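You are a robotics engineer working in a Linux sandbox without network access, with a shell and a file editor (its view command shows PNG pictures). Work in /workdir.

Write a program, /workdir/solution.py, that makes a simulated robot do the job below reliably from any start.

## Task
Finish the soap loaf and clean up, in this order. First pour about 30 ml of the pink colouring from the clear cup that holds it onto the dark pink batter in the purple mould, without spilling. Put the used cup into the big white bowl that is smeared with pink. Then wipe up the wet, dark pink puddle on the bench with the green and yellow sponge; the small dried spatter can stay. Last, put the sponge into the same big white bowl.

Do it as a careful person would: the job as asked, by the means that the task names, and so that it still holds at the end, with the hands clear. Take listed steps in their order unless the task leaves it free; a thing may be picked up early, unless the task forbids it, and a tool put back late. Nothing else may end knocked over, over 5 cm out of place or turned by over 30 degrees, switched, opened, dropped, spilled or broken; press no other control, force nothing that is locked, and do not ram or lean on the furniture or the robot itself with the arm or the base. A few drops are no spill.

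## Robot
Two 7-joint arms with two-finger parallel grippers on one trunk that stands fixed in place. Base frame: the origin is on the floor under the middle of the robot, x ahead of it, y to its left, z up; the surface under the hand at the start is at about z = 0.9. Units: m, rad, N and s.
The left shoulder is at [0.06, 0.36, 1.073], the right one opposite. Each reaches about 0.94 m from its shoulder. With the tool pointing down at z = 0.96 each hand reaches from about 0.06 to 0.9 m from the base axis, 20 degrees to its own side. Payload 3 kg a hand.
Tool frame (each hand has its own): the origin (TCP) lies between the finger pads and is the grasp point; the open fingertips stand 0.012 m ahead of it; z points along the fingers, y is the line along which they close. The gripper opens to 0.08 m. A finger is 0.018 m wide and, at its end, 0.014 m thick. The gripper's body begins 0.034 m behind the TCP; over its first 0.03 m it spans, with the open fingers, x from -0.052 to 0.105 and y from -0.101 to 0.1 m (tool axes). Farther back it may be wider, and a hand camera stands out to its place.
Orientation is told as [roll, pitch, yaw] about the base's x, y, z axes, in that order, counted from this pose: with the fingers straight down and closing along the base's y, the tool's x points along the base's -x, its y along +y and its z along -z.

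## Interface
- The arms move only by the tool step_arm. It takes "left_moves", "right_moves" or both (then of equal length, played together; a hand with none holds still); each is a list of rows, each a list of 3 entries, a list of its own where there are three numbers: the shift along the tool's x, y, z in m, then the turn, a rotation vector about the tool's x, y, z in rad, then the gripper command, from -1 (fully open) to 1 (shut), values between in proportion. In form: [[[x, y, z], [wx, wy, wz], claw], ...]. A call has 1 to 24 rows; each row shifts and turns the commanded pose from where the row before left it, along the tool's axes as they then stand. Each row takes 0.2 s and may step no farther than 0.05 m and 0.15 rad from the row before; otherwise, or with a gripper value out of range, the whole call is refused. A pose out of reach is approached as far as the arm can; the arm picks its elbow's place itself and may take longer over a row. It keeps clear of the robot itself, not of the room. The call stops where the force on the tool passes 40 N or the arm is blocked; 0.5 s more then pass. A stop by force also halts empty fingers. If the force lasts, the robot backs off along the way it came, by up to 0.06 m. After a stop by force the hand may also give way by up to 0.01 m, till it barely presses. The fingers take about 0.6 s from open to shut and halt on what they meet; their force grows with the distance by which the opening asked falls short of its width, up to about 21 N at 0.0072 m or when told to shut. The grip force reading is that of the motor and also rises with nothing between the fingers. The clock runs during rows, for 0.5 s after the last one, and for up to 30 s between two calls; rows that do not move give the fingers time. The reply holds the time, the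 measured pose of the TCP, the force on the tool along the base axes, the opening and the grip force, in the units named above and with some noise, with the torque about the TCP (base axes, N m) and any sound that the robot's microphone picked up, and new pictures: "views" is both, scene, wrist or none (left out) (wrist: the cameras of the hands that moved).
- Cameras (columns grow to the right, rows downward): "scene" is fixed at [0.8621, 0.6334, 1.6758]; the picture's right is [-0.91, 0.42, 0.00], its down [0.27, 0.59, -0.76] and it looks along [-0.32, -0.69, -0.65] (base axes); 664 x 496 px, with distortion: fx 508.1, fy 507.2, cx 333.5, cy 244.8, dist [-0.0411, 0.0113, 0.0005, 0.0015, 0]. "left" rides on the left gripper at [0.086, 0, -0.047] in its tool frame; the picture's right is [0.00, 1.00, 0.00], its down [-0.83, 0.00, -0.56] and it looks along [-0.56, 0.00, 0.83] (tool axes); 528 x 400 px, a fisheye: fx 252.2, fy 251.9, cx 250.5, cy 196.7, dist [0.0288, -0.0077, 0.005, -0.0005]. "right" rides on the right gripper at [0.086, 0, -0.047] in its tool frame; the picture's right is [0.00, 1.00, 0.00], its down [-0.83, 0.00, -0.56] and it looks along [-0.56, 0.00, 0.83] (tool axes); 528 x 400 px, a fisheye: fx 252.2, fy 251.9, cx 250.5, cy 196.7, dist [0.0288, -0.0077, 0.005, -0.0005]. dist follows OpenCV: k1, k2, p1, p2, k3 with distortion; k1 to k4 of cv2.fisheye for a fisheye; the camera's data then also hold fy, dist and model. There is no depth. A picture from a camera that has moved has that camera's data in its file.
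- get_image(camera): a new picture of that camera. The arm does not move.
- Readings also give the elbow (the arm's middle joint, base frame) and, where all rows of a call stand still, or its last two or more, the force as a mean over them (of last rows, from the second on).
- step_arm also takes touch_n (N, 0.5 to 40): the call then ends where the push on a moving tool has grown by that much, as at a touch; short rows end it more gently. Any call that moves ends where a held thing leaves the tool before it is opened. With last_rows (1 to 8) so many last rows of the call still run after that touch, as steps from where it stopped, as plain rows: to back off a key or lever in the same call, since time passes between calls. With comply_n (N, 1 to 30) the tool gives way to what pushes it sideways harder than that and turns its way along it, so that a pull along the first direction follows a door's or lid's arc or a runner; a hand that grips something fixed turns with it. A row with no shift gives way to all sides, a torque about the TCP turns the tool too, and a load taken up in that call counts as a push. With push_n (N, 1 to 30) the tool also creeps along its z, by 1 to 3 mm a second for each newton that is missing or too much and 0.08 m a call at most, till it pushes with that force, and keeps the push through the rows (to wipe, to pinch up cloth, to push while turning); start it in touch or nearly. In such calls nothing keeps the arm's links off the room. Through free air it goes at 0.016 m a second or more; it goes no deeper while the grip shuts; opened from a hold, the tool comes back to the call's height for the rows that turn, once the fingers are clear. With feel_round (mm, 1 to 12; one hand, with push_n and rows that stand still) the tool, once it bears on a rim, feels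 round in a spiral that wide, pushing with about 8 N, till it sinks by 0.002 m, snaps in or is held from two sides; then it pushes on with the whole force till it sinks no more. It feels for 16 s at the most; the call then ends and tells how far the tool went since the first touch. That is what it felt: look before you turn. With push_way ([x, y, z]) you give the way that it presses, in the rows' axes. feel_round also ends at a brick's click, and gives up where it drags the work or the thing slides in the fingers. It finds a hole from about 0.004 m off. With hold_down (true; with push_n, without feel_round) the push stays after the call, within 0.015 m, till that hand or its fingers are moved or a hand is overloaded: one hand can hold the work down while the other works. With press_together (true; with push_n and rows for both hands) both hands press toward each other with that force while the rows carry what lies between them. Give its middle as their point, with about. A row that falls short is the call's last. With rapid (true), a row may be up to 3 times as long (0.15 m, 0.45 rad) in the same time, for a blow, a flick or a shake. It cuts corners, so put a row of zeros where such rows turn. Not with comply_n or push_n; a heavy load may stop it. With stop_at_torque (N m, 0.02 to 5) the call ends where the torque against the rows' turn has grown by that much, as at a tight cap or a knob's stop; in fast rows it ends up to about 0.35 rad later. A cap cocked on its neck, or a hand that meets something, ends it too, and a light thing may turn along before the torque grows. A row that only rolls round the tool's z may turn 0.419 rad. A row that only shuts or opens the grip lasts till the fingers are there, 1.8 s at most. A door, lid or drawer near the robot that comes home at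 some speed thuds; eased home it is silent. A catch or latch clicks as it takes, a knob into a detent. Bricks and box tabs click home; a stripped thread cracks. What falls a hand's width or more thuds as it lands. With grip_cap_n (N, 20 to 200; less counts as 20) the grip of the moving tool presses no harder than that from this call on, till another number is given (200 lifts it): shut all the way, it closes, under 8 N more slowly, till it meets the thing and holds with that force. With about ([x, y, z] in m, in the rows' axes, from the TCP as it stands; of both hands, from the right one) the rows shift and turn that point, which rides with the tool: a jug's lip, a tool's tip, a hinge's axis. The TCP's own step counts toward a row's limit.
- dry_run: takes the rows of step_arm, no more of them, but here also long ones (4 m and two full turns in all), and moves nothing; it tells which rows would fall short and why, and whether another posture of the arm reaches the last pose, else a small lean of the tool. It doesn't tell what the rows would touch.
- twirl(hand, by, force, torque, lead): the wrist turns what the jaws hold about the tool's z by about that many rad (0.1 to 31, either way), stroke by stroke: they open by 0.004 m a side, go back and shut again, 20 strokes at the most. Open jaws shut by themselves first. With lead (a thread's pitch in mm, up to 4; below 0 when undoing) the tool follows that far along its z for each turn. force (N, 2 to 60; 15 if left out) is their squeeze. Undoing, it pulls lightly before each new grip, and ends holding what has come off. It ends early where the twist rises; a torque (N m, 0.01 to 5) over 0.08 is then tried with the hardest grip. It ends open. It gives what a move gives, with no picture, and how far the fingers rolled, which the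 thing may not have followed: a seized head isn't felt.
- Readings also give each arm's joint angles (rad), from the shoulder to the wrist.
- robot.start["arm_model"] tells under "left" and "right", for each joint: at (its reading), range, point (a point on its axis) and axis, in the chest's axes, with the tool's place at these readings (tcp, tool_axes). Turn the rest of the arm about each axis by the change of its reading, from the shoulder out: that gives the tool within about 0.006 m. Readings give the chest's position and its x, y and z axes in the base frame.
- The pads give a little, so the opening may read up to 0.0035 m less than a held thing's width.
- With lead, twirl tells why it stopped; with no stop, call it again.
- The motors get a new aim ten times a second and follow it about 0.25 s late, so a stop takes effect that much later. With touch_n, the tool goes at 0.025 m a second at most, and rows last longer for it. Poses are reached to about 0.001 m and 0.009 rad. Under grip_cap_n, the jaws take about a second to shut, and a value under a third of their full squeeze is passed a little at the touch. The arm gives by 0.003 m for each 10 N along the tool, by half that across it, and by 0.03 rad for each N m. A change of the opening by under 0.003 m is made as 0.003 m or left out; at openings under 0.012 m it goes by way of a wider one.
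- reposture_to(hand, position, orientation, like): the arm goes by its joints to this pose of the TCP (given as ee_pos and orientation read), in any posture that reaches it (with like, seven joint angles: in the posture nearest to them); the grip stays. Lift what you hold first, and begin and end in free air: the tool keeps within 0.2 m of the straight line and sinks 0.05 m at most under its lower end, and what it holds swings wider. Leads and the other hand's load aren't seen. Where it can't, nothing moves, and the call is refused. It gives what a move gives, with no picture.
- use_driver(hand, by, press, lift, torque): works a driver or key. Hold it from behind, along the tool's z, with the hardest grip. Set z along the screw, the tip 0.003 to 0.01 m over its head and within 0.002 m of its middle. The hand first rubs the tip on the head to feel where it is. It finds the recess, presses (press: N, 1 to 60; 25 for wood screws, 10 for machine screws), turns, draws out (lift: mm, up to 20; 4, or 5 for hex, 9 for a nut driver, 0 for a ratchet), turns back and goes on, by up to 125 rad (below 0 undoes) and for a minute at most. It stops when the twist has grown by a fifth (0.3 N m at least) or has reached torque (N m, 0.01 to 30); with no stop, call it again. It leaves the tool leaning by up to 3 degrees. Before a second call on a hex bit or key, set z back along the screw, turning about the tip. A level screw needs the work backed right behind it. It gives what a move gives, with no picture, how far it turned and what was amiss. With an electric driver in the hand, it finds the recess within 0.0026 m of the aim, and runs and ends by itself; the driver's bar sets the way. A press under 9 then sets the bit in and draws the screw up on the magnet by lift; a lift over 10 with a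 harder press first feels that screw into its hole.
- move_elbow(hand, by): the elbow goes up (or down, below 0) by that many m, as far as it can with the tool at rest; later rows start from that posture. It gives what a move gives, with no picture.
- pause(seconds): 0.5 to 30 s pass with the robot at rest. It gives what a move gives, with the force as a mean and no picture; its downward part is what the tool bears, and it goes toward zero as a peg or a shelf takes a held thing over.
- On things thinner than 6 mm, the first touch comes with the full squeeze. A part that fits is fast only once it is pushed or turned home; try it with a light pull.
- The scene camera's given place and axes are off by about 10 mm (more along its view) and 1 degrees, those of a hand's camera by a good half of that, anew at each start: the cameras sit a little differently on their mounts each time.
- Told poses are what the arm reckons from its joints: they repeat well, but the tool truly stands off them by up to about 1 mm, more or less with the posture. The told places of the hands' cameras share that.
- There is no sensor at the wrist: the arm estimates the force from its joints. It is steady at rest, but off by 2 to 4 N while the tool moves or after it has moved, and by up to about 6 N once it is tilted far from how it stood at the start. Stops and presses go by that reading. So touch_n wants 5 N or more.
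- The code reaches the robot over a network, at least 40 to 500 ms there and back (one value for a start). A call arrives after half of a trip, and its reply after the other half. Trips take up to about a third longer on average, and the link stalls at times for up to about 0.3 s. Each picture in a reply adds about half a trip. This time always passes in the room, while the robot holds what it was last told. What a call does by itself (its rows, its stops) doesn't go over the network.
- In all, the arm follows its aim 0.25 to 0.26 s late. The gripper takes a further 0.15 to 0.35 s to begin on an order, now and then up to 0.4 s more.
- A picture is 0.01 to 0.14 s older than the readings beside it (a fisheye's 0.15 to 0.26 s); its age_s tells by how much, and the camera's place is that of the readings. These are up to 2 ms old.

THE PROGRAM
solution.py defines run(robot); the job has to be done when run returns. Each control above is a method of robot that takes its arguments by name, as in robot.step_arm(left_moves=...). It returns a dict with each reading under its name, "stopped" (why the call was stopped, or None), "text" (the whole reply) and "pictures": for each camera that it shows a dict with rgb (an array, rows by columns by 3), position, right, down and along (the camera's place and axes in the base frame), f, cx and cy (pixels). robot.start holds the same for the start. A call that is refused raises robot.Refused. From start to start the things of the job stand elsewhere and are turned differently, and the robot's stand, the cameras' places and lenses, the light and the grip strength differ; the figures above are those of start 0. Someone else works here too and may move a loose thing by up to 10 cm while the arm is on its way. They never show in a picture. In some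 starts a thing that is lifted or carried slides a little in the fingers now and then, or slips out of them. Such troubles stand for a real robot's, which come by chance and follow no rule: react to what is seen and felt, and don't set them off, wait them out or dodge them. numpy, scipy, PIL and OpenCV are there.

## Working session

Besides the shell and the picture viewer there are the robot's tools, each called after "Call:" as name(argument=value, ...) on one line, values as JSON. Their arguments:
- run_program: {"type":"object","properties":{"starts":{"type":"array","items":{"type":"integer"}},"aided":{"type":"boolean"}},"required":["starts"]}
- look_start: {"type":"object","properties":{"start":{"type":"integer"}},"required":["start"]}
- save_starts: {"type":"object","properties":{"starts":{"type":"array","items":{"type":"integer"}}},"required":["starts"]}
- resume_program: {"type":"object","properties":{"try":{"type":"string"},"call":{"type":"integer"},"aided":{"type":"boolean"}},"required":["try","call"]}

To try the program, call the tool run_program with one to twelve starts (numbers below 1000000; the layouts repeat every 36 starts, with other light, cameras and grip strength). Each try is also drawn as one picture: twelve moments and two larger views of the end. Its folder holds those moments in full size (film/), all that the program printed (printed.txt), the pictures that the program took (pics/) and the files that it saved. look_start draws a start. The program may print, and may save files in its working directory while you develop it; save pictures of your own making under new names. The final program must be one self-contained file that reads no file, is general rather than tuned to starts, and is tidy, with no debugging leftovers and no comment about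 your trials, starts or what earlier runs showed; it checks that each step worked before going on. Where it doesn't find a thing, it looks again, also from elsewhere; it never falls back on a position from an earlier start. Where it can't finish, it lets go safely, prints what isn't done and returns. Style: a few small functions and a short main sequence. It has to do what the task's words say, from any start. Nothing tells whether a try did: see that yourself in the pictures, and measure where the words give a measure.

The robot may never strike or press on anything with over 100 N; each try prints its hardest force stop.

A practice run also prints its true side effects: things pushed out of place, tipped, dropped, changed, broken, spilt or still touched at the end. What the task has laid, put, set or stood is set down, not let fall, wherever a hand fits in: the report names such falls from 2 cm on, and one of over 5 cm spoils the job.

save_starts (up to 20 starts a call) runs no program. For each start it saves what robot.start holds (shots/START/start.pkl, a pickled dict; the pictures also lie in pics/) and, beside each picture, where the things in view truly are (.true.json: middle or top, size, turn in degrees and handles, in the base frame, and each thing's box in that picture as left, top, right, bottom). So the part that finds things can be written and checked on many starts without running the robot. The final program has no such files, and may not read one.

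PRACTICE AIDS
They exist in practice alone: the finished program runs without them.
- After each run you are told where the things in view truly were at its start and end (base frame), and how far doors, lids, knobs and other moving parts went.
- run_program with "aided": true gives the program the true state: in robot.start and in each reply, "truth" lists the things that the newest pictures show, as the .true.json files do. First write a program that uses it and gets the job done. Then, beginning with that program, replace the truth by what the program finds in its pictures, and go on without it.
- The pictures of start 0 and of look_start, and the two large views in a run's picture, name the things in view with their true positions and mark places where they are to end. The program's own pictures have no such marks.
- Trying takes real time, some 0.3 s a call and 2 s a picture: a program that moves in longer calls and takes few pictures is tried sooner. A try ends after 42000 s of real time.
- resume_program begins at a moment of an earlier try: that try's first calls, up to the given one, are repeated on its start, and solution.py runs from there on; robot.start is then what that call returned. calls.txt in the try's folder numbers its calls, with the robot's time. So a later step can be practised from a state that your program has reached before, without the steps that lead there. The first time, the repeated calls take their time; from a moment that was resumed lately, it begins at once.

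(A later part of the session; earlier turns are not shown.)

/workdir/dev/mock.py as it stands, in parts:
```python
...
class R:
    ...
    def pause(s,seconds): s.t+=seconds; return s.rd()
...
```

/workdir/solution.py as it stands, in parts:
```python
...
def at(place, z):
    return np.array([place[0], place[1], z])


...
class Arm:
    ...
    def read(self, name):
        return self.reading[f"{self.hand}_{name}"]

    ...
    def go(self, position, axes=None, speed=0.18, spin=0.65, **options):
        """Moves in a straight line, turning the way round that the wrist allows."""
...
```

View /workdir/dev/a.png

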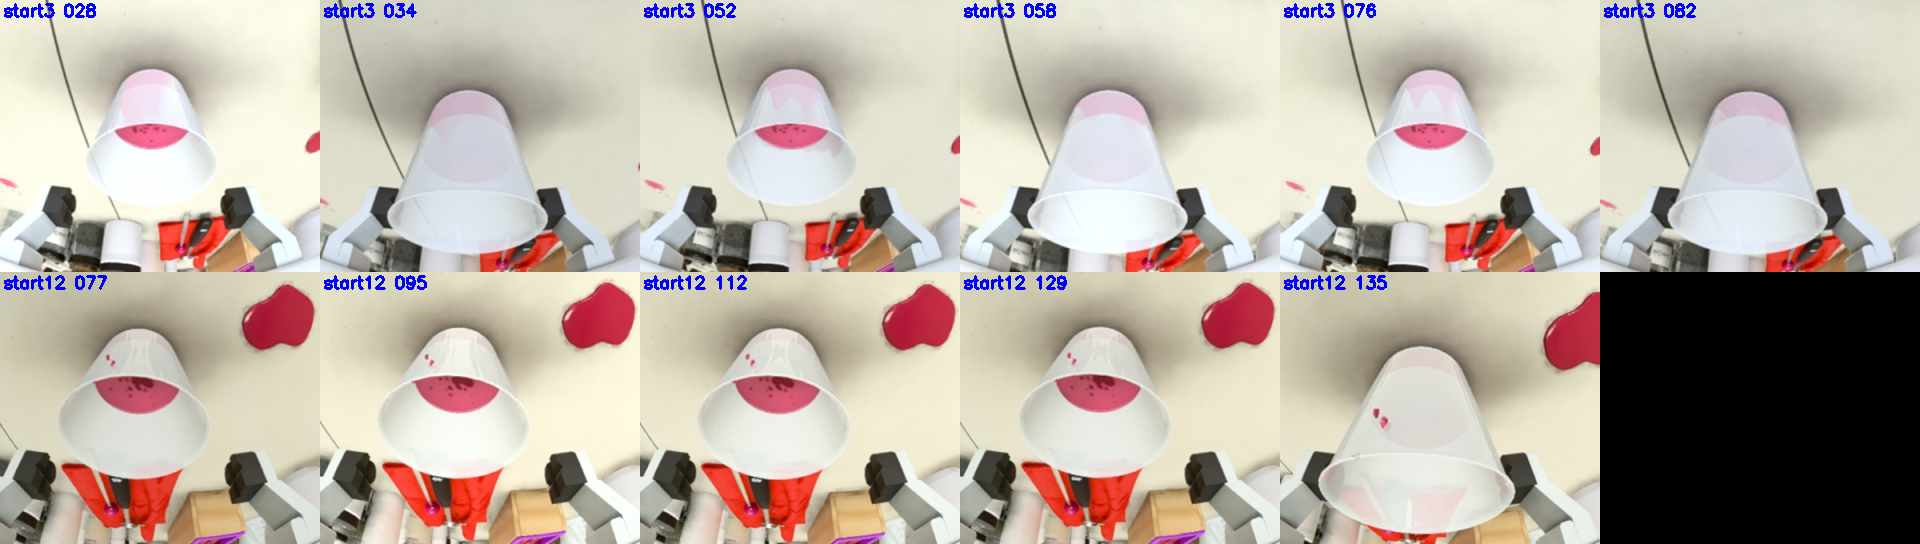

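```bash
cd /workdir && wc -l solution.py && diff solution.py dev/solution_v5.py && sed -n 1,420p solution.py
```

```text
748 solution.py
"""Pours colouring onto the soap loaf, wipes up the puddle, and puts cup and sponge into the bowl.

The right hand pours; the left hand, which reaches the bowl, does the rest.
Lengths are in m, angles in rad, volumes in ml, places in the base frame.
"""
import cv2
import numpy as np
from scipy import ndimage
from scipy.optimize import brentq, least_squares
from scipy.spatial.transform import Rotation

DOSE = 30.0
BENCH = 0.9
CUP_TOP, CUP_RIM = 0.978, 0.0376
CUP_HOLD = 0.008  # how far under its rim the cup is grasped
MOULD_TOP, MOULD_SIZE = 0.98, (0.246, 0.077)
BOWL_TOP, BOWL_RIM = 1.025, 0.0955
SPONGE_TOP, SPONGE_SIZE = 0.932, (0.096, 0.066)
CARRY = 1.14  # height of the TCP at which a load clears the things on the bench
OPEN = 0.08
UP = np.array([0.0, 0.0, 1.0])
CIRCLE = np.array([[np.cos(a), np.sin(a), 0.0] for a in np.radians(np.arange(0, 360, 4))])

# Places (x, y) from which to search, in the order in which they are tried.
OVER_RIGHT = [(0.5, -0.17), (0.58, -0.3), (0.52, 0.02), (0.4, -0.3)]
OVER_LEFT = [(0.47, 0.08), (0.52, -0.08), (0.45, 0.25), (0.36, 0.0)]
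BEFORE_MOULD = [(0.62, -0.08), (0.68, -0.2), (0.66, 0.02)]
BEFORE_BOWL = [(0.62, 0.15), (0.62, 0.27), (0.62, 0.03)]


class Trouble(Exception):
    """A step did not work out."""


def turn(vector):
    return Rotation.from_rotvec(vector).as_matrix()


def frame(yaw=0.0, tilt=0.0):
    """Tool axes: fingers down, tilted so that the camera's side rises, then turned by yaw."""
    return turn([0, 0, yaw]) @ turn([0, tilt, 0]) @ np.diag([-1.0, 1.0, -1.0])


SURVEY = frame(0, 0.3)  # the hand's camera looks almost straight down


def heading(yaw):
    return np.array([np.cos(yaw), np.sin(yaw), 0.0])


def at(place, z):
    return np.array([place[0], place[1], z])


def apart(a, b):
    return np.linalg.norm(np.asarray(a)[..., :2] - np.asarray(b)[:2], axis=-1)


def nearest(angle, to, period):
    return (angle - to + period / 2) % period - period / 2 + to


# ---------------------------------------------------------------- camera and arm

def white_balanced(rgb):
    """The picture with its brighter, weakly coloured parts (mostly the bench) made grey."""
    pixels = rgb.reshape(-1, 3).astype(np.float32)
    pixels = pixels[(pixels.max(1) < 250) & (np.ptp(pixels, axis=1) < 0.3 * pixels.max(1))]
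    white = np.median(pixels[pixels.sum(1) >= np.median(pixels.sum(1))], 0)
    return rgb * (white.mean() / white)


class View:
    """A hand camera's picture. mount is the camera's error: a shift and a turn in its own axes."""

    def __init__(self, picture, mount):
        self.picture = picture
        self.rgb = white_balanced(picture["rgb"])
        self.red, self.green, self.blue = cv2.split(self.rgb)
        self.pink = np.minimum(self.red - self.green, 2 * (self.blue - self.green)).clip(0)
        self.focal = np.array([picture["f"], picture["fy"]])
        self.middle = np.array([picture["cx"], picture["cy"]])
        self.angles = np.linspace(0, 2, 800)
        self.radii = self.angles * np.polyval([*picture["dist"][3::-1], 1], self.angles ** 2)
        self.remount(mount)

    def remount(self, mount):
        told = np.array([self.picture[name] for name in ("right", "down", "along")])
        self.eye = self.picture["position"] + mount[:3] @ told
        self.axes = turn(mount[3:]) @ told

    def pixels(self, points):
        ray = (points - self.eye) @ self.axes.T
        side = np.linalg.norm(ray[..., :2], axis=-1, keepdims=True) + 1e-9
        radius = np.interp(np.arctan2(side, ray[..., 2:]), self.angles, self.radii)
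        return self.middle + self.focal * ray[..., :2] * radius / side

    def points(self, pixels, z):
        flat = (pixels - self.middle) / self.focal
        radius = np.linalg.norm(flat, axis=-1, keepdims=True) + 1e-9
        angle = np.interp(radius, self.radii, self.angles)
        ray = np.concatenate([flat / radius * np.sin(angle), np.cos(angle)], -1) @ self.axes
        return self.eye + ray * (z - self.eye[2]) / ray[..., 2:]

    def sample(self, image, points):
        return cv2.remap(image, self.pixels(points).astype(np.float32), None, cv2.INTER_CUBIC)

    def colour(self, low, high, saturation):
        """1 where the hue lies between low and high (degrees), else 0."""
        hue, strength, value = cv2.split(cv2.cvtColor(cv2.GaussianBlur(self.rgb, (3, 3), 0), cv2.COLOR_RGB2HSV))
        return np.float32((low < hue) & (hue < high) & (strength > saturation) & (value > 20))


class Arm:
    def __init__(self, robot, hand):
        self.robot, self.hand, self.side = robot, hand, 1 if hand == "left" else -1
        self.shoulder = np.array([0.06, 0.36 * self.side, 1.073])
        self.reading = robot.start
        self.position, self.axes = self.measured()
        self.gap, self.cap = OPEN, 200
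        self.taken_at = None  # the pose in which the load was grasped
        self.mount, self.calibrated = np.zeros(6), False

    def read(self, name):
        return self.reading[f"{self.hand}_{name}"]

    def measured(self):
        told = Rotation.from_euler("xyz", self.read("orientation")).as_matrix()
        return np.array(self.read("ee_pos")), told @ frame()

    def holding(self):
        return self.read("gripper_force") > 2

    def yaw(self, axes):
        """The yaw of these axes, within the range of this arm's wrist."""
        return nearest(np.arctan2(-axes[0, 1], axes[1, 1]), -1.2 * self.side, 2 * np.pi)

    def distance(self, position, axes):
        """How far off a pose is, with a turn counted as the way of a point 0.1 m from the TCP."""
        return np.linalg.norm(position - self.position) + 0.07 * np.linalg.norm(axes - self.axes)

    def within_reach(self, position, axes):
        """The position, drawn level toward the shoulder as far as the arm's length demands."""
        for _ in range(100):
            wrist = position - 0.207 * axes[:, 2] - self.shoulder
            along, across = wrist @ axes[:, 2], np.linalg.norm(wrist @ axes[:, :2])
            if np.hypot(along, across - 0.088) < 0.711:
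                break
            position = position - 0.002 * at(wrist, 0) / np.hypot(*wrist[:2])
        return position

    def play(self, poses, **options):
        """One call through the poses. Returns why it did not arrive, or None."""
        rows = []
        for position, axes in poses:
            shift = self.axes.T @ (position - self.position)
            twist = Rotation.from_matrix(self.axes.T @ axes).as_rotvec()
            rows.append([shift.tolist(), twist.tolist(), 1 - 2 * self.gap / OPEN])
            self.position, self.axes = position, axes
        try:
            self.reading = self.robot.step_arm(**{f"{self.hand}_moves": rows}, views="none", **options)
            why = self.reading["stopped"]
        except self.robot.Refused as refusal:
            why = str(refusal)
        if not why and np.linalg.norm(self.measured()[0] - self.position) > 0.012:
            why = "out of reach"
        if why:
            self.position, self.axes = self.measured()
        return why

    def follow(self, poses, **options):
        """Goes through the poses, and on from a stop for a load that has only settled in the fingers."""
        while poses:
            why = self.play(poses[:24], **options)
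            if self.taken_at and not self.holding():
                raise Trouble(f"the {self.hand} hand lost its load")
            if not why:
                poses = poses[24:]
            elif "left the tool" in why:
                poses = poses[1 + np.argmin([self.distance(*pose) for pose in poses[:24]]):]
            elif "force" in why and "touch_n" in options:
                return
            else:
                raise Trouble(f"the {self.hand} arm did not arrive: {why}")

    def go(self, position, axes=None, speed=0.18, spin=0.65, **options):
        """Moves in a straight line, turning the way round that the wrist allows."""
        axes = self.axes if axes is None else axes
        yaw, sweep = self.yaw(self.axes), self.yaw(axes) - self.yaw(self.axes)
        lean = turn([0, 0, -yaw]) @ self.axes
        swing = Rotation.from_matrix(turn([0, 0, -yaw - sweep]) @ axes @ lean.T).as_rotvec()
        way = self.within_reach(np.asarray(position), axes) - self.position
        seconds = max(np.linalg.norm(way) / speed, np.hypot(sweep, np.linalg.norm(swing)) / spin)
        self.follow([(self.position + t * way, turn([0, 0, yaw + t * sweep]) @ turn(t * swing) @ lean)
                     for t in np.linspace(0, 1, int(seconds / 0.2) + 2)[1:]], **options)

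    def rise(self, z, **options):
        if self.position[2] < z:
            self.go(at(self.position, z), **options)

    def grip(self, gap):
        self.gap, self.taken_at = gap, None
        for _ in range(2):
            if not self.play([(self.position, self.axes)] * 6, grip_cap_n=self.cap):
                break

    def grasp(self, position, gap, cap=200):
        """Lowers the open fingers round a thing and closes them on it, with cap N at the most."""
        if apart(self.within_reach(position, self.axes), position) > 0:
            raise Trouble(f"the {self.hand} hand does not reach that far")
        self.go(position, touch_n=6)
        if self.position[2] > position[2] + 0.005:
            raise Trouble(f"the {self.hand} hand met something on its way down")
        self.cap = cap
        self.grip(gap)
        self.taken_at = self.position, self.axes

    def lift(self):
        self.go(self.position + 0.05 * UP, speed=0.05)

    def set_down(self, position, axes=None, gap=OPEN):
        """Lowers the load to position, or till it bears, and draws the opened hand off it."""
        self.go(position + 0.02 * UP, axes, speed=0.08)
        self.go(position, speed=0.015, touch_n=5)
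        self.grip(gap)
        self.go(self.position + 0.07 * UP, speed=0.07)

    def let_go(self):
        """Puts back whatever is still held, and raises the open hand."""
        if self.taken_at and self.holding():
            position, axes = self.taken_at
            if apart(self.position, position) > 0.02:
                self.go(at(self.position, CARRY), frame(self.yaw(self.axes)), speed=0.06, spin=0.3)
                self.go(at(position, CARRY), axes, speed=0.1)
            self.set_down(position - 0.003 * UP, axes)
        self.grip(OPEN)
        self.rise(CARRY, speed=0.1)

    def park(self):
        self.rise(1.18)
        self.go([0.35, 0.45 * self.side, 1.25], frame(-1.3 * self.side, -0.2))

    def look(self):
        self.reading = self.robot.pause(seconds=0.5)
        return View(self.robot.get_image(camera=self.hand)["pictures"][self.hand], self.mount)

    def search(self, name, find, places, axes):
        """Looks from one place after another till find sees the thing."""
        self.rise(CARRY)
        for place in places:
            self.go(at(place, 1.27), axes)
            found = find(self.look())
            if found is not None:
                return found
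        raise Trouble(f"the {name} was not found")


# ---------------------------------------------------------------- finding things

def grid(centre, z, reach, step):
    """A square of level points round centre."""
    steps = step * np.arange(-round(reach / step), round(reach / step) + 1)
    x, y = np.meshgrid(centre[0] + steps, centre[1] + steps, indexing="ij")
    return np.dstack([x, y, np.full_like(x, z)])


def correlate(image, kernel):
    return cv2.filter2D(np.float32(image), -1, np.float32(kernel), borderType=cv2.BORDER_CONSTANT)


def peak(scores):
    return np.unravel_index(scores.argmax(), scores.shape)


def ring_scores(view, image, points, radii, order=1):
    """For each radius and point: the share of a circle there that lies on an edge of the image.

    With order 1 the image has to fall outward; with order 2 it may also rise.
    """
    step = points[1, 0, 0] - points[0, 0, 0]
    dx, dy = np.gradient(cv2.GaussianBlur(view.sample(image, points), (0, 0), 1))
    falls = (-(dx + 1j * dy) / np.sqrt(dx ** 2 + dy ** 2 + 1)) ** order
    offsets = grid((0, 0), 0, max(radii) + 2 * step, step) @ [1, 1j, 0]
    scores = []
    for radius in radii:
        ring = (1 - abs(abs(offsets) - radius) / step).clip(0)
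        outward = ring / ring.sum() * np.exp(1j * order * np.angle(offsets))
        scores.append(correlate(falls.real, outward.real) + correlate(falls.imag, outward.imag))
    return np.array(scores)


def find_cup(view, near, reach=0.16, step=0.001):
    """The pink disc of the liquid and the rim above it, each as (centre, radius), or None."""
    layers = []
    for image, z, low, high in (view.pink, 0.927, 0.021, 0.042), (view.blue, CUP_TOP, 0.031, 0.048):
        points, radii = grid(near, z, reach, step), np.arange(low, high, step)
        layers.append((points, radii, ring_scores(view, image, points, radii)))
    both = sum(ndimage.maximum_filter(scores.max(0), round(0.008 / step) + 1) for _, _, scores in layers)
    rings, quality = [], []
    for points, radii, scores in layers:
        size, i, j = peak(scores * (apart(points, points[peak(both)]) < 0.012))
        rings.append((points[i, j], radii[size]))
        quality.append(scores[size, i, j])
    return rings if quality[0] > 0.3 and sum(quality) > 1.05 else None


def trace(view, image, centre, radius):
    """The pixels near a circle at which the image falls most steeply outward."""
    radii = radius + np.linspace(-0.002, 0.002, 41)
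    strip = view.sample(image, centre + CIRCLE[:, None] * radii[:, None])
    slope = ndimage.gaussian_filter(strip, (0.7, 4), order=(0, 1), mode=("wrap", "nearest"))
    return view.pixels(centre + CIRCLE * radii[slope.argmin(1), None])


def fit_cup(sights, mount, calibrated):
    """Fits the centre of the liquid's surface and the camera's mount to (view, rings) pairs.

    Each view may place the cup a little differently; None if they are too far apart for that.
    """
    edges = [(view, trace(view, -view.green, *disc), trace(view, view.blue, *rim)) for view, (disc, rim) in sights]
    play = np.repeat([0.008, 0.01], 3) * (0.001 if calibrated else 1)

    def costs(x, usual):
        level, error, places = x[0], x[1:7], x[7:].reshape(-1, 2)
        misses = []
        for (view, disc, rim), place in zip(edges, places):
            view.remount(mount + error * play)
            misses += [apart(view.points(disc, level), place) - cup_radius(level),
                       apart(view.points(rim, CUP_TOP), place) - CUP_RIM]
        miss = np.concatenate(misses) / usual
        spread = (places - places.mean(0)).ravel() / 0.0005
        return np.r_[0.5 * np.sign(miss) * np.sqrt(np.log1p(miss ** 2)), error, spread]

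    x = np.r_[0.927, np.zeros(6), np.ravel([disc[0][:2] for _, (disc, _) in sights])]
    for usual in 0.002, 0.0003:
        x = least_squares(costs, x, args=(usual,), x_scale="jac").x
    places = x[7:].reshape(-1, 2)
    if apart(places, places.mean(0)).max() > 0.002:
        return None
    return at(places[-1], x[0]), mount + x[1:7] * play


def rim_is_at(view, cup):
    points = grid(cup, CUP_TOP, 0.08, 0.001)
    scores = ring_scores(view, view.blue, points, CUP_RIM + np.array([-0.001, 0, 0.001]), 2).max(0)
    return scores.max() > 0.6 and apart(points[peak(scores)], cup) < 0.005


def find_mould(view, near=(0.85, -0.05), share=0.5):
    """The centre and yaw of the mould's purple rim, if that share of it is seen."""
    points, offsets = grid(near, MOULD_TOP, 0.3, 0.002), grid((0, 0), 0, 0.14, 0.002)
    purple = view.sample(view.colour(262, 308, 0.4), points)
    best, found = share, None
    for yaw in np.radians(np.arange(-40, 41, 2)):
        outside = (abs(offsets @ turn([0, 0, yaw]))[..., :2] - np.divide(MOULD_SIZE, 2)).max(-1)
        rim, margin = abs(outside + 0.004) < 0.004, abs(outside - 0.004) < 0.004
        scores = correlate(purple, (rim * 1.0 - margin) / rim.sum())
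        if scores.max() > best:
            best, found = scores.max(), (points[peak(scores)], yaw)
    return found


def find_bowl(view, near=(0.75, 0.15), reach=0.2):
    """The centre of the big round rim that has pink smears inside it, or None."""
    points = grid(near, BOWL_TOP, reach + BOWL_RIM, 0.002)
    scores = ring_scores(view, view.blue, points, BOWL_RIM + np.arange(-0.006, 0.009, 0.002), 2).max(0)
    best = peak(scores * (apart(points, near) < reach))
    smears = (view.sample(view.pink, points) > 20)[apart(points, points[best]) < BOWL_RIM].mean()
    return points[best] if scores[best] > 0.42 and 0.005 < smears < 0.3 else None


def sponge_colours(view):
    """1 where the picture is green or yellow."""
    return cv2.morphologyEx(view.colour(42, 165, 0.3), cv2.MORPH_CLOSE, np.ones((3, 3)))


def blobs(mask):
    """The patches of a mask, with their holes filled."""
    labels, count = ndimage.label(ndimage.binary_fill_holes(mask))
    sizes = np.bincount(labels.ravel())
    return [labels == k for k in range(1, count + 1) if sizes[k] >= 15]


def find_sponge(view):
    """The centre and yaw of the sponge on the bench: where both its top and its foot are in its outline."""
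    green, either = view.colour(100, 165, 0.3), sponge_colours(view)
    top, foot = (grid((0.4, 0.05), z, 0.4, 0.002) for z in (SPONGE_TOP - 0.002, BENCH + 0.004))
    greenness = view.sample(green, top)
    for blob in blobs((view.sample(either, top) > 0.5) & (view.sample(either, foot) > 0.5)):
        centre, size, degrees = cv2.minAreaRect(top[blob][:, :2].astype(np.float32) * 1000)
        sides = np.sort(size)[::-1] / 1000 / SPONGE_SIZE
        leeway = 0.3 if greenness[blob].mean() > 0.03 else 0.15  # other things are yellow too
        if abs(sides - 1).max() < leeway:
            return at(centre, 0) / 1000, np.radians(degrees + 90 * (size[0] < size[1]))
    return None


def bench_tints(view, points):
    """Red, green and blue at these points, each as a share of the bench's own."""
    rgb = view.sample(cv2.GaussianBlur(view.rgb, (0, 0), 0.7), points).clip(1)
    usual = np.median(rgb[apart(points, points.mean((0, 1))) < 0.15], 0)
    return np.moveaxis(rgb / usual, -1, 0)


def pink_patches(view, near, reach, edge):
    """The pink patches on the bench short of x = edge, as arrays of points, the largest first."""
    points = grid(near, BENCH, reach, 0.002)
    red, green, blue = bench_tints(view, points)
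    pink = (red - green > 0.06) & (blue > green)
    patches = [points[blob] for blob in blobs(ndimage.binary_closing(pink, iterations=2))]
    return sorted((patch for patch in patches if patch[:, 0].max() < edge), key=len, reverse=True)


def find_puddle(view, edge):
    patches = pink_patches(view, (0.45, 0.0), 0.3, edge)
    return patches[0] if patches and len(patches[0]) > 250 else None


def free_spot(view, edge):
    """A bare place on the bench, short of x = edge, that both hands reach."""
```

```bash
cd /workdir && sed -n 420,1000p solution.py
```

```text
    """A bare place on the bench, short of x = edge, that both hands reach."""
    points = grid((0.42, 0.0), BENCH, 0.3, 0.004)
    shade = np.log(bench_tints(view, points))
    bare = (np.ptp(shade, axis=0) < 0.2) & (shade.mean(0) > -0.45)
    room = ndimage.distance_transform_edt(bare) * 0.004
    usable = (points[..., 0] > 0.36) & (points[..., 0] < edge) & (abs(points[..., 1]) < 0.17)
    best = peak(np.where(usable, room.clip(0, 0.11) - 0.1 * apart(points, (0.45, 0.0)), -1))
    if room[best] < 0.05:
        raise Trouble("there is no room to set the cup down")
    return points[best]


# ---------------------------------------------------------------- the cup

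def cup_radius(z):
    """The inner radius of the standing cup at height z."""
    return 0.0302 + 0.125 * (z - BENCH - 0.03)


def volume_below(level):
    z = np.linspace(BENCH + 0.002, level, 200)
    return 1e6 * np.pi * np.mean(cup_radius(z) ** 2) * np.ptp(z)


def volume_kept(tilt):
    """What stays in the cup at this tilt, with the liquid standing a little over the lip."""
    z = np.linspace(BENCH + 0.002, CUP_TOP, 200)
    shore = cup_radius(CUP_TOP) - ((CUP_TOP - z) * np.cos(tilt) + 0.005) / np.sin(tilt)
    wet = np.arccos(np.clip(shore / cup_radius(z), -1, 1))
    return 1e6 * np.mean(cup_radius(z) ** 2 * (wet - np.sin(2 * wet) / 2)) * np.ptp(z)


def tilt_to_keep(volume):
    return brentq(lambda tilt: volume_kept(tilt) - np.clip(volume, 1, 220), 0.1, 1.6)


def locate_cup(arm, near, yaw):
    """The centre of the liquid's surface, seen from above; the hand ends turned to yaw.

    The first time, the hand looks from three sides, which also calibrates its camera.
    """
    for attempt in range(5):
        if near is None:
            places = np.roll(OVER_LEFT if arm.hand == "left" else OVER_RIGHT, -attempt, 0)
            rings = arm.search("cup", lambda view: find_cup(view, (0.33, -0.11), 0.36, 0.002), places, SURVEY)
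            near = rings[0][0]
        sights = []
        for side in [yaw] if arm.calibrated else [yaw + 3.0, yaw + 1.5, yaw]:
            arm.rise(1.06)
            arm.go(at(near, 1.065) + 0.05 * heading(side), frame(side, 0.2))
            view = arm.look()
            rings = find_cup(view, near)
            if rings is None or apart(rings[0][0], near) > (0.015 if arm.calibrated else 0.03):
                near = rings and rings[0][0]
                break
            sights.append((view, rings))
        else:
            fit = fit_cup(sights, arm.mount, arm.calibrated)
            if fit:
                arm.mount, arm.calibrated = fit[1], True
                return fit[0]
    raise Trouble("the cup could not be measured")


def take_cup(arm, cup, axes):
    """Grasps the cup from above, after a last look that it has not been moved."""
    for _ in range(4):
        arm.go(at(cup, 1.05), axes)
        arm.go(at(cup, 1.005), speed=0.1)
        before = cup
        if not rim_is_at(arm.look(), cup):
            cup = locate_cup(arm, cup, arm.yaw(axes))
            arm.go(at(cup, 1.05), axes)
        if apart(cup, before) < 0.003:
            arm.go(at(cup, 1.005), speed=0.1)
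            return arm.grasp(at(cup, CUP_TOP - CUP_HOLD), gap=0.064, cap=20)
    raise Trouble("the cup does not stay in its place")


class HeldCup:
    """The cup in the pouring hand: how far its rim stands behind the TCP, and its lean about the tool's y.

    The camera rides on the hand, so the rim keeps its place in the picture unless the cup slides.
    """
    SHIFTS = np.arange(-0.016, 0.016, 0.0001)

    def __init__(self, arm):
        self.arm, self.depth, self.lean, self.slid = arm, CUP_HOLD, 0.0, False
        view = arm.look()
        position, axes = arm.measured()
        arcs = CUP_RIM * CIRCLE[np.r_[-9:10], None] + (self.SHIFTS[:, None] - CUP_HOLD) * UP
        self.pixels = view.pixels(position + arcs @ axes.T).astype(np.float32)
        self.rim = self.find_rim(view)

    def find_rim(self, view):
        """Where along the fingers the bright near side of the rim is seen, or None."""
        strip = cv2.remap(view.green + view.blue, self.pixels, None, cv2.INTER_CUBIC)
        ridge = np.median(-ndimage.gaussian_filter(strip, (0, 4), order=(0, 2)), 0)
        return self.SHIFTS[ridge.argmax()] if ridge.max() > 0.3 else None

    def check(self):
        """Follows a slide. As a cup does not slide upward, a rim that has come nearer means a lean."""
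        view = self.arm.look()
        rim = self.find_rim(view)
        if self.rim is None:
            self.rim = rim
        elif rim is not None and abs(rim - self.rim) > 0.002:
            shift, self.rim, self.slid = rim - self.rim, rim, True
            self.depth -= max(shift, 0)
            self.lean -= min(shift, 0) / CUP_RIM
            print(f"The cup has slid in the fingers by {1000 * shift:.0f} mm.")
        if self.depth < -0.002:
            raise Trouble("the cup is slipping out")
        return view

    def pose(self, point, tilt, ahead=0.0):
        """The tool pose for the cup at this tilt toward the robot, with the point of its mouth
        that lies so far ahead of the middle at point."""
        cup = frame(np.pi + 0.2, tilt)
        return point + cup @ [ahead, 0, self.depth], cup @ turn([0, -self.lean, 0])

    def pouring(self, mould, tilt):
        """The tool pose with the lip over the mould, as low as the cup's foot allows."""
        lip = mould[0] - 0.048 * heading(mould[1]) + (0.015 + max(0.078 * np.cos(tilt), 0.04)) * UP
        return self.pose(lip, tilt, ahead=0.036)

    def tip(self, mould, start, end, rate):
        tilts = np.linspace(start, end, int(abs(end - start) / rate / 0.2) + 2)
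        self.arm.go(*self.pouring(mould, start), speed=0.05, spin=0.15)
        self.arm.follow([self.pouring(mould, tilt) for tilt in tilts[1:]])


def pour(held, mould, first, last):
    """Takes the cup to the mould, tips it from where it is about to run to the last tilt, and back."""
    arm, safe = held.arm, min(0.6, first - 0.35)
    aside = at(mould[0], CARRY) - [0.29, 0.03, 0]
    arm.go(*held.pose(aside, 0), speed=0.1, spin=0.55)
    for away in 0, 0.08, -0.08, 0, 0, 0:
        position, axes = held.pouring(mould, safe)
        arm.go(position + [-0.03, away, 0.03], axes, speed=0.08, spin=0.25)
        seen, before = find_mould(held.check(), mould[0], 0.2), mould
        mould = seen or mould
        if seen and not away and apart(seen[0], before[0]) < 0.02:
            break
    else:
        raise Trouble("the mould is not where it was")
    held.tip(mould, safe, first - 0.17, 0.085)
    held.check()
    held.tip(mould, first - 0.17, last, 0.044)
    arm.robot.pause(seconds=4)
    held.tip(mould, last, safe, 0.22)
    held.check()
    arm.go(arm.position + [-0.03, 0, 0.03], speed=0.05)
    arm.go(*held.pose(aside, 0), speed=0.08, spin=0.25)


# ---------------------------------------------------------------- the bowl and the sponge

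def locate_bowl(arm, near):
    """The centre of the bowl's rim and a view into it, taken from just short of it."""
    arm.rise(CARRY, speed=0.08)
    for offset in [0.07, 0, 0], [0.1, -0.02, -0.06], [0.07, 0, 0], [0.04, 0.04, -0.04], [0.07, 0, 0]:
        arm.go(at(near, 1.15) - offset, frame(np.pi, 0.35), speed=0.12, spin=0.55)
        view = arm.look()
        seen = find_bowl(view, near, 0.12)
        if seen is not None and apart(seen, near) < 0.03:
            return seen, view
        near = near if seen is None else seen
    raise Trouble("the bowl is not where it was")


def cup_in(bowl, view):
    rings = find_cup(view, bowl)
    return rings is not None and apart(rings[0][0], bowl) < BOWL_RIM


def sponge_in(bowl, view):
    points = grid(bowl, 0.99, BOWL_RIM, 0.002)
    return view.sample(sponge_colours(view), points)[apart(points, bowl) < BOWL_RIM].mean() > 0.03


def take_sponge(arm, sponge, slanted=False):
    """Grasps the sponge by its long sides: from above at its middle, or slanted at one end."""
    for _ in range(6):
        centre, yaw = sponge or arm.search("sponge", find_sponge, OVER_LEFT, SURVEY)
        yaw = nearest(yaw, -2.3 if slanted else -0.6, np.pi)
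        if slanted:
            position, axes, gap = at(centre, 0.925) + 0.036 * heading(yaw), frame(yaw, 0.96), 0.03
        else:
            position, axes, gap = at(centre, 0.926), frame(yaw), 0.036
        arm.go(position + 0.07 * UP, axes)
        sponge = find_sponge(arm.look())
        if sponge and apart(sponge[0], centre) < 0.004 and abs(np.sin(sponge[1] - yaw)) < 0.08:
            arm.go(position + 0.025 * UP, speed=0.1)
            arm.grasp(position, gap)
            return arm.lift()
    raise Trouble("the sponge does not stay in its place")


def rub(arm, patch):
    """Draws the pressed sponge slowly across a patch and back, a little farther."""
    x, low, high = patch[:, 0].mean(), patch[:, 1].min(), patch[:, 1].max()
    for start, end in (high + 0.05, low - 0.03), (low - 0.09, high + 0.04):
        arm.go([x, start, 0.96], frame(), speed=0.12)
        arm.go([x, start, 0.9225], speed=0.05)
        arm.go([x, end, 0.9225], speed=0.025)
        arm.go([x, end, 0.96], speed=0.05)


# ---------------------------------------------------------------- the job

class Job:
    """The four steps. Each looks for what it needs, so it can be begun again after a trouble."""

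    def __init__(self, robot):
        self.left, self.right = Arm(robot, "left"), Arm(robot, "right")
        self.cup = self.bowl = self.fill = self.edge = self.wiped = None
        self.allowance = 0.0  # tilt that the cup has needed beyond the reckoned one

    def pour_colouring(self):
        arm = self.right
        self.left.park()
        mould = arm.search("mould", find_mould, BEFORE_MOULD, frame())
        self.edge = mould[0][0] - 0.26  # the open bench ends here
        self.cup = locate_cup(arm, self.cup, 0.0)
        self.fill = self.fill or volume_below(self.cup[2])
        aim = tilt_to_keep(self.fill - DOSE)
        for _ in range(4):
            volume = volume_below(self.cup[2])
            enough = self.fill - volume > DOSE - 4
            if enough and apart(self.cup, self.left.shoulder) < 0.74:
                print(f"Poured {self.fill - volume:.1f} ml of {self.fill:.1f} ml.")
                return arm.park()
            take_cup(arm, self.cup, frame())
            held = HeldCup(arm)
            arm.lift()
            arm.rise(CARRY - 0.02, speed=0.08)
            if not enough:
                pour(held, mould, tilt_to_keep(volume), aim + self.allowance)
            spot = free_spot(self.left.look(), self.edge - 0.07)
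            arm.go(*held.pose(at(spot, 1.08), 0), speed=0.1, spin=0.55)
            arm.set_down(*held.pose(at(spot, CUP_TOP - 0.008), 0))
            self.cup = locate_cup(arm, spot, 3.0)
            if not held.slid:
                self.allowance += np.clip((aim - tilt_to_keep(volume_below(self.cup[2]))) / 2, 0, 0.04)
        raise Trouble("too little colouring came out")

    def bowl_holds(self, thing_in):
        self.bowl, view = locate_bowl(self.left, self.bowl)
        return thing_in(self.bowl, view)

    def put_cup_away(self):
        arm = self.left
        if self.bowl is not None and self.bowl_holds(cup_in):
            return
        self.cup = locate_cup(arm, self.cup, -3.1)
        self.bowl = arm.search("bowl", find_bowl, BEFORE_BOWL, frame(np.pi, 0.45))
        tilt = np.clip(0.14 + 5 * (apart(self.bowl, arm.shoulder) - 0.77), 0.14, 0.4)  # a slanted hand reaches farther
        take_cup(arm, self.cup, frame(np.pi, tilt))
        arm.lift()
        self.bowl = locate_bowl(arm, self.bowl)[0]
        arm.go(at(self.bowl, 1.12) - [0.03, 0, 0], frame(np.pi + 0.25, tilt), speed=0.1)
        arm.go(at(self.bowl, 1.06), speed=0.06)
        arm.go(at(self.bowl, 1.025) + [0.021, 0, 0], speed=0.05)
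        arm.set_down(at(arm.position, 0.987))
        arm.go(at(self.bowl, 1.12) - [0.05, -0.01, 0], speed=0.1)
        if not self.bowl_holds(cup_in):
            raise Trouble("the cup is not seen in the bowl")

    def wipe_puddle(self):
        arm = self.left
        if self.wiped is None:
            self.wiped = arm.search("puddle", lambda view: find_puddle(view, self.edge), OVER_LEFT, SURVEY)
        patch, middle = self.wiped, self.wiped.mean(0)
        take_sponge(arm, None)
        for _ in range(5):
            rub(arm, patch)
            arm.go(at(middle, 1.1) + [0.07, 0, 0], frame(0, 0.15))
            patches = pink_patches(arm.look(), middle, 0.16, self.edge)
            if not patches:
                return
            patch = patches[0]
        raise Trouble("pink is still on the bench")

    def put_sponge_away(self):
        """Held by one end, the sponge hangs down far enough to be stood beside the cup."""
        arm, spot = self.left, self.wiped.mean(0) + [0, 0.07, 0]
        if not arm.holding():
            if self.bowl_holds(sponge_in):
                return
            take_sponge(arm, None)
        arm.go(at(spot, 1.0), frame(-2.3))
        arm.set_down(at(spot, 0.925))
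        take_sponge(arm, find_sponge(arm.look()), slanted=True)
        arm.go(at(arm.position, CARRY), frame(np.pi, 0.35), speed=0.1)
        self.bowl = locate_bowl(arm, self.bowl)[0]
        arm.go(at(self.bowl, 1.115) - [0.06, 0, 0], frame(np.pi, 0.0), speed=0.08)
        arm.go(at(self.bowl, 1.055) - [0.057, 0, 0], frame(np.pi, -0.1), speed=0.05)
        arm.set_down(at(self.bowl, 0.993) - [0.048, 0, 0], gap=0.07)
        if not self.bowl_holds(sponge_in):
            raise Trouble("the sponge is not seen in the bowl")


def persist(step, arm):
    """Tries a step up to four times, letting go safely after each trouble."""
    for _ in range(4):
        try:
            step()
            return True
        except Trouble as trouble:
            print(f"{step.__name__}: {trouble}")
        for _ in range(2):
            try:
                arm.let_go()
                break
            except Trouble as trouble:
                print(f"letting go: {trouble}")
    return False


def run(robot):
    job = Job(robot)
    steps = [(job.pour_colouring, job.right), (job.put_cup_away, job.left),
             (job.wipe_puddle, job.left), (job.put_sponge_away, job.left), (job.left.park, job.left)]
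    for done, (step, arm) in enumerate(steps):
        if not persist(step, arm):
            print("Not done:", ", ".join(step.__name__ for step, _ in steps[done:]))
            return
    print("Done.")
```

```bash
cd /workdir && cat runs/021_start12/printed.txt && sed -n 55,110p runs/021_start12/calls.txt | cut -c1-260; cat dev/ed.py; cat dev/mkinject.py
```

```text
  >> under
pour_colouring: the right hand met something on its way down
pour_colouring: the right hand met something on its way down
pour_colouring: the right hand met something on its way down
Poured 34.6 ml of 73.3 ml.
Done.
left over []
55 99.1 s pause
56 99.2 s get_image
57 105.4 s step_arm
58 106.7 s step_arm
59 107.8 s pause
60 108.0 s get_image
61 109.1 s step_arm
62 110.7 s step_arm
63 112.6 s step_arm
64 114.9 s step_arm
65 115.8 s step_arm
66 117.6 s step_arm
67 118.8 s pause
68 119.0 s get_image
69 121.5 s step_arm
70 122.7 s pause
71 122.9 s get_image
72 124.7 s step_arm
73 125.9 s step_arm
74 127.1 s pause
75 127.3 s get_image
76 128.3 s step_arm
77 130.0 s step_arm
78 131.9 s step_arm
79 134.2 s step_arm
80 135.0 s step_arm
81 136.9 s step_arm
82 138.1 s pause
83 138.2 s get_image
84 140.8 s step_arm
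85 142.0 s pause
86 142.2 s get_image
87 143.7 s step_arm
88 145.0 s step_arm
89 146.1 s pause
90 146.3 s get_image
91 147.4 s step_arm
92 149.0 s step_arm
93 150.9 s step_arm
94 153.2 s step_arm
95 154.1 s step_arm
96 155.9 s step_arm
97 157.1 s pause
98 157.3 s get_image
99 159.7 s step_arm
100 160.9 s pause
101 161.0 s get_image
102 162.8 s step_arm
103 164.1 s step_arm
104 165.3 s pause
105 165.7 s get_image
106 166.7 s step_arm
107 168.8 s step_arm
108 171.1 s step_arm
109 172.2 s pause
110 172.4 s get_image
class Ed:
    def __init__(s,f='solution.py'): s.f=f; s.s=open(f).read()
    def between(s,a,b,new):
        i=s.s.index(a); j=s.s.index(b,i); s.s=s.s[:i]+new+s.s[j:]
    def rep(s,a,b):
        assert s.s.count(a)==1,(a,s.s.count(a)); s.s=s.s.replace(a,b)
    def save(s): open(s.f,'w').write(s.s)
import pickle,sys,json
PLAN=json.loads(sys.argv[1])
keys={tuple(round(float(x),2) for x in pickle.load(open(f'shots/{s}/start.pkl','rb'))['right_ee_pos']):v for s,v in PLAN.items()}
assert len(keys)==len(PLAN)
s=open(sys.argv[2]).read()+'''

# ---- practice only: injected faults
KEYS=%r
TODO=[]
def due(name):
    if name in TODO:
        TODO.remove(name); print('  >>',name); return True
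_run,_search,_take_cup,_lift,_check,_pour,_locate_bowl,_rub,_go=run,Arm.search,take_cup,Arm.lift,HeldCup.check,pour,locate_bowl,rub,Arm.go
def search(arm,name,find,places,axes):
    f=_search(arm,name,find,places,axes)
    if name=='cup' and due('survey'): f=[(f[0][0]+[-0.05,0.08,0],f[0][1]),f[1]]
    if name=='sponge' and due('sponge1'): f=(f[0]+[0.07,-0.07,0],f[1]+0.5)
    if name=='sponge' and due('sponge2'): f=(f[0]+0.1*heading(nearest(f[1],-0.6,np.pi)+np.pi),f[1])
    if name=='mould' and due('mould1'): f=(f[0]+[0,0.09,0],f[1])
    if name=='mould' and due('mould2'): f=(f[0]+[-0.08,-0.05,0],f[1])
    if name=='bowl' and due('bowl1'): f=f+[0,-0.095,0]
    if name=='bowl' and due('bowl2'): f=f+[-0.095,0,0]
    return f
Arm.search=search
def take_cup(arm,cup,axes):
    if due('cup_'+arm.hand): cup=cup+([-0.06,0.07,0] if arm.hand=='right' else [0.02,0.095,0])
    if due('near_'+arm.hand): cup=cup+[-0.015,0.015,0]
    return _take_cup(arm,cup,axes)
def slip(arm):
    arm.gap=OPEN; arm.follow([(arm.position,arm.axes)]*6)
def lift(arm):
    what='cup' if arm.gap>0.05 else 'flat' if arm.gap>0.033 else 'slant'
    if due('slip_%%s_%%s'%%(what,arm.hand)):
        arm.go(arm.position+(0.012 if what=='cup' else 0.045)*UP,speed=0.05); slip(arm)
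    _lift(arm)
    if what=='slant' and due('slip_carry'):
        arm.go(at(arm.position,1.03),frame(np.pi+0.4,0.55),speed=0.1); slip(arm)
Arm.lift=lift
N=[0]
def check(held):
    N[0]+=1
    if N[0]==3 and due('after_pour'): raise Trouble('injected')
    if N[0]==2 and due('before_pour'): raise Trouble('injected')
    return _check(held)
HeldCup.check=check
def pour(held,mould,first,last):
    if due('under'): last-=0.14
    return _pour(held,mould,first,last)
def locate_bowl(arm,near):
    if arm.holding() and arm.gap<0.05 and due('bowl3'): near=near+[-0.05,0.08,0]
    if arm.holding() and arm.gap<0.05 and due('slip_bowl'):
        arm.go(at(near,1.09)-[0.057,0,0],frame(np.pi,0.1),speed=0.1); slip(arm)
    return _locate_bowl(arm,near)
def rub(arm,patch):
    if due('slip_rub'):
        x,hi=patch[:,0].mean(),patch[:,1].max()
        arm.go([x,hi+0.05,0.96],frame(),speed=0.12); arm.go([x,hi+0.05,0.9225],speed=0.05); arm.go([x,hi-0.005,0.9225],speed=0.025); arm.go([x,hi-0.005,0.945],speed=0.05); slip(arm)
    return _rub(arm,patch)
def run(robot):
    p=np.array(robot.start['right_ee_pos']); TODO.extend(min(KEYS.items(),key=lambda k:np.linalg.norm(p-k[0]))[1])
    _run(robot); print('left over',TODO)
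'''%keys
open('solution.py','w').write(s)
```

```bash
cd /workdir && cp dev/solution_v5.py solution.py && python - <<'E'
s=open('dev/solution_v5.py').read()
s+='''

def run(robot):
    arm=Arm(robot,"right")
    print(robot.start.get("text","")[:1500])
    p=arm.position.copy()
    for touch in (6,6,10):
        arm.go(at(p,0.97),touch_n=touch)
        print("touch",touch,arm.position, arm.reading["stopped"], arm.read("force"), arm.read("joint angles") if "right_joint angles" in arm.reading else "")
        print(arm.reading["text"][:900])
        arm.go(at(p,1.005),speed=0.1)
        arm.reading=robot.pause(seconds=0.5)
        print("rest",arm.read("force"))
'''
open('solution.py','w').write(s)
E
```

```text
(no output)
```

Call:
resume_program(try="021_start12", call=60, aided=true)

```text
start 12: the program ran to its end; ended at 120 s after 9 calls; force stops 0; side effects: sponge was laid on the spill, not wiped over it; picture: runs/022_start12/film.png
truly, at the start (base frame, m): colour cup middle [0.358, -0.152, 0.939], turned 29.0 degrees; purple soap mould middle [0.843, -0.017, 0.943], turned -94.0 degrees; batter bowl middle [0.747, 0.189, 0.962], turned -96.0 degrees; sponge middle [0.443, 0.229, 0.916]; jar lid middle [0.838, 0.3, 1.047], turned -120.0 degrees; jar lid middle [0.664, -0.285, 0.983], turned -90.0 degrees; bottle cap middle [0.761, -0.255, 1.057], turned 0.0 degrees; blender button middle [0.688, 0.345, 0.953], slid to -0.0 (shut 0.0, open 0.002); jar lid middle [0.675, -0.349, 1.009], turned -90.0 degrees; gold mica jar middle [0.675, -0.349, 0.995], turned -90.0 degrees; stick blender middle [0.649, 0.352, 0.925], turned 79.0 degrees; jar lid middle [0.676, -0.348, 0.973], turned 80.0 degrees; sugar jar middle [0.664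, -0.285, 0.943], turned -90.0 degrees; thermometer button middle [0.659, 0.427, 0.932], slid to -0.0 (shut 0.0, open 0.002); blender shaft middle [0.92, 0.218, 1.06], turned 168.0 degrees; batter scoop middle [0.728, -0.149, 0.914], turned -1.0 degrees
truly, at the end (base frame, m): colour cup middle [0.492, -0.116, 0.939], turned -140.0 degrees; purple soap mould middle [0.842, -0.016, 0.943], turned -94.0 degrees; batter bowl middle [0.747, 0.189, 0.962], turned -96.0 degrees; sponge middle [0.443, 0.229, 0.916]; batter scoop middle [0.728, -0.149, 0.914], turned -1.0 degrees; jar lid middle [0.664, -0.285, 0.983], turned -90.0 degrees; sugar jar middle [0.664, -0.285, 0.943], turned -90.0 degrees; pink ball tool middle [0.683, -0.175, 0.917], turned 2.0 degrees; red cloth middle [0.756, -0.146, 0.906], its own corners [[0.621, -0.087, 0.902], [0.633, -0.067, 0.902], [0.866, -0.105, 0.947], [0.874, -0.075, 0.902]], 48% lying open; jar lid middle [0.675, -0.349, 1.009], turned -90.0 degrees; gold mica jar middle [0.675, -0.349, 0.995], turned -90.0 degrees; jar lid middle [0.676, -0.348, 0.973], turned 80.0 degrees; lotion base bottle middle [0.761, -0.255, 0.981], turned 0.0 degrees; umber oxide jar middle [0.676, -0.348, 0.938], turned 80.0 degrees; bottle cap middle [0.761, -0.255, 1.057], turned 0.0 degrees; jar lid middle [0.73, -0.307, 0.951], turned -162.0 degrees
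truly, parts that move: blender button slides from 0 (shut) to 2 (open) mm: -0 at the start, -0 to -0 on the way, -0 at the end; thermometer button slides from 0 (shut) to 2 (open) mm: -0 at the start, -0 to -0 on the way, -0 at the end; mister head slides from 0 (shut) to 7 (open) mm: -0 at the start, -0 to -0 on the way, -0 at the end; scoop release wire turns from 0 (shut) to 2 (open) degrees: -0 at the start, -0 to -0 on the way, -0 at the end; pump head slides from 0 (shut) to 7 (open) mm: -0 at the start, -0 to -0 on the way, -0 at the end
joint angles: [0.178, -0.049, 0.339, 2.347, 0.028, 0.841, 0.494]
right_elbow: [0.1169, -0.3221, 1.3919]
right joints allow a turn about the tool's z of: [1.571, -4.014]
chest position: [0.0001, 0.0001, 1.073]
chest axes: [[1.0, 0.0, 0.0], [0.0, 1.0, 0.0], [0.0, 0.0, 1.0]]
stopped in row 1 (right hand): the force on the tool changed by as much as was asked; the commanded pose now l
rest [-0.5, 0.8, -2.0]
touch 6 [ 0.4908 -0.113   0.9902] stopped in row 1 (right hand): the force on the tool changed by as much as was asked; the commanded pose now lies on the row's line, as far along as the tool got [-0.1, 1.0, 0.8] [0.18, -0.049, 0.339, 2.349, 0.028, 0.84, 0.496]
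t: 113.5
left_ee_pos: [0.3498, 0.4499, 1.2497]
left_orientation: [-0.003, -0.202, -1.3]
left_force: [-0.4, -1.3, 0.4]
left_ft_torque: [0.15, -0.08, 0.06]
left_finger_gap: 0.0799
left_gripper_force: 0.1
left_joint angles: [0.141, -0.846, -0.354, 2.304, -0.063, 1.62, -1.407]
left_elbow: [-0.1191, 0.4139, 1.3401]
right_ee_pos: [0.4908, -0.113, 0.9902]
right_orientation: [0.004, 0.004, 0.004]
right_force: [-0.1, 1.0, 0.8]
right_ft_torque: [-0.19, -0.19, -0.02]
right_finger_gap: 0.0797
right_gripper_force: 0.2
right_joint angles: [0.18, -0.049, 0.339, 2.349, 0.028, 0.84, 0.496]
right_elbow: [0.1159, -0.3218, 1.3922]
right joints allow a turn about the tool's z of: [1.571, -4.014]
chest position: [0.0001, 0.0001, 1.073]
chest axes: [[1.0, 0.0, 0.0001], [0.0, 1.0, 0.0], [-0.0001, 0.0, 1.0]]
stopped in row 1 (right hand): the force on the tool changed by as much as was asked; the commanded pose 
rest [-0.8, 0.1, 0.5]
touch 10 [ 0.4915 -0.1135  0.97  ] None [0.5, 1.7, 0.9] [0.18, -0.01, 0.339, 2.365, 0.014, 0.787, 0.506]
t: 117.6
left_ee_pos: [0.3499, 0.4499, 1.2497]
left_orientation: [-0.003, -0.202, -1.3]
left_force: [-1.3, -1.8, 0.4]
left_ft_torque: [0.22, -0.15, 0.07]
left_finger_gap: 0.0799
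left_gripper_force: 0.0
left_joint angles: [0.141, -0.846, -0.354, 2.304, -0.063, 1.62, -1.407]
left_elbow: [-0.1191, 0.4139, 1.3401]
right_ee_pos: [0.4918, -0.1132, 0.97]
right_orientation: [0.005, 0.004, 0.004]
right_force: [0.5, 1.7, 0.9]
right_ft_torque: [-0.1, 0.01, -0.05]
right_finger_gap: 0.0797
right_gripper_force: 0.0
right_joint angles: [0.18, -0.01, 0.339, 2.365, 0.014, 0.787, 0.506]
right_elbow: [0.1281, -0.3199, 1.39]
right joints allow a turn about the tool's z of: [1.571, -4.014]
chest position: [0.0001, 0.0001, 1.073]
chest axes: [[1.0, 0.0, 0.0], [0.0, 1.0, 0.0], [0.0, 0.0, 1.0]]
rest [0.2, 2.0, 1.5]
```

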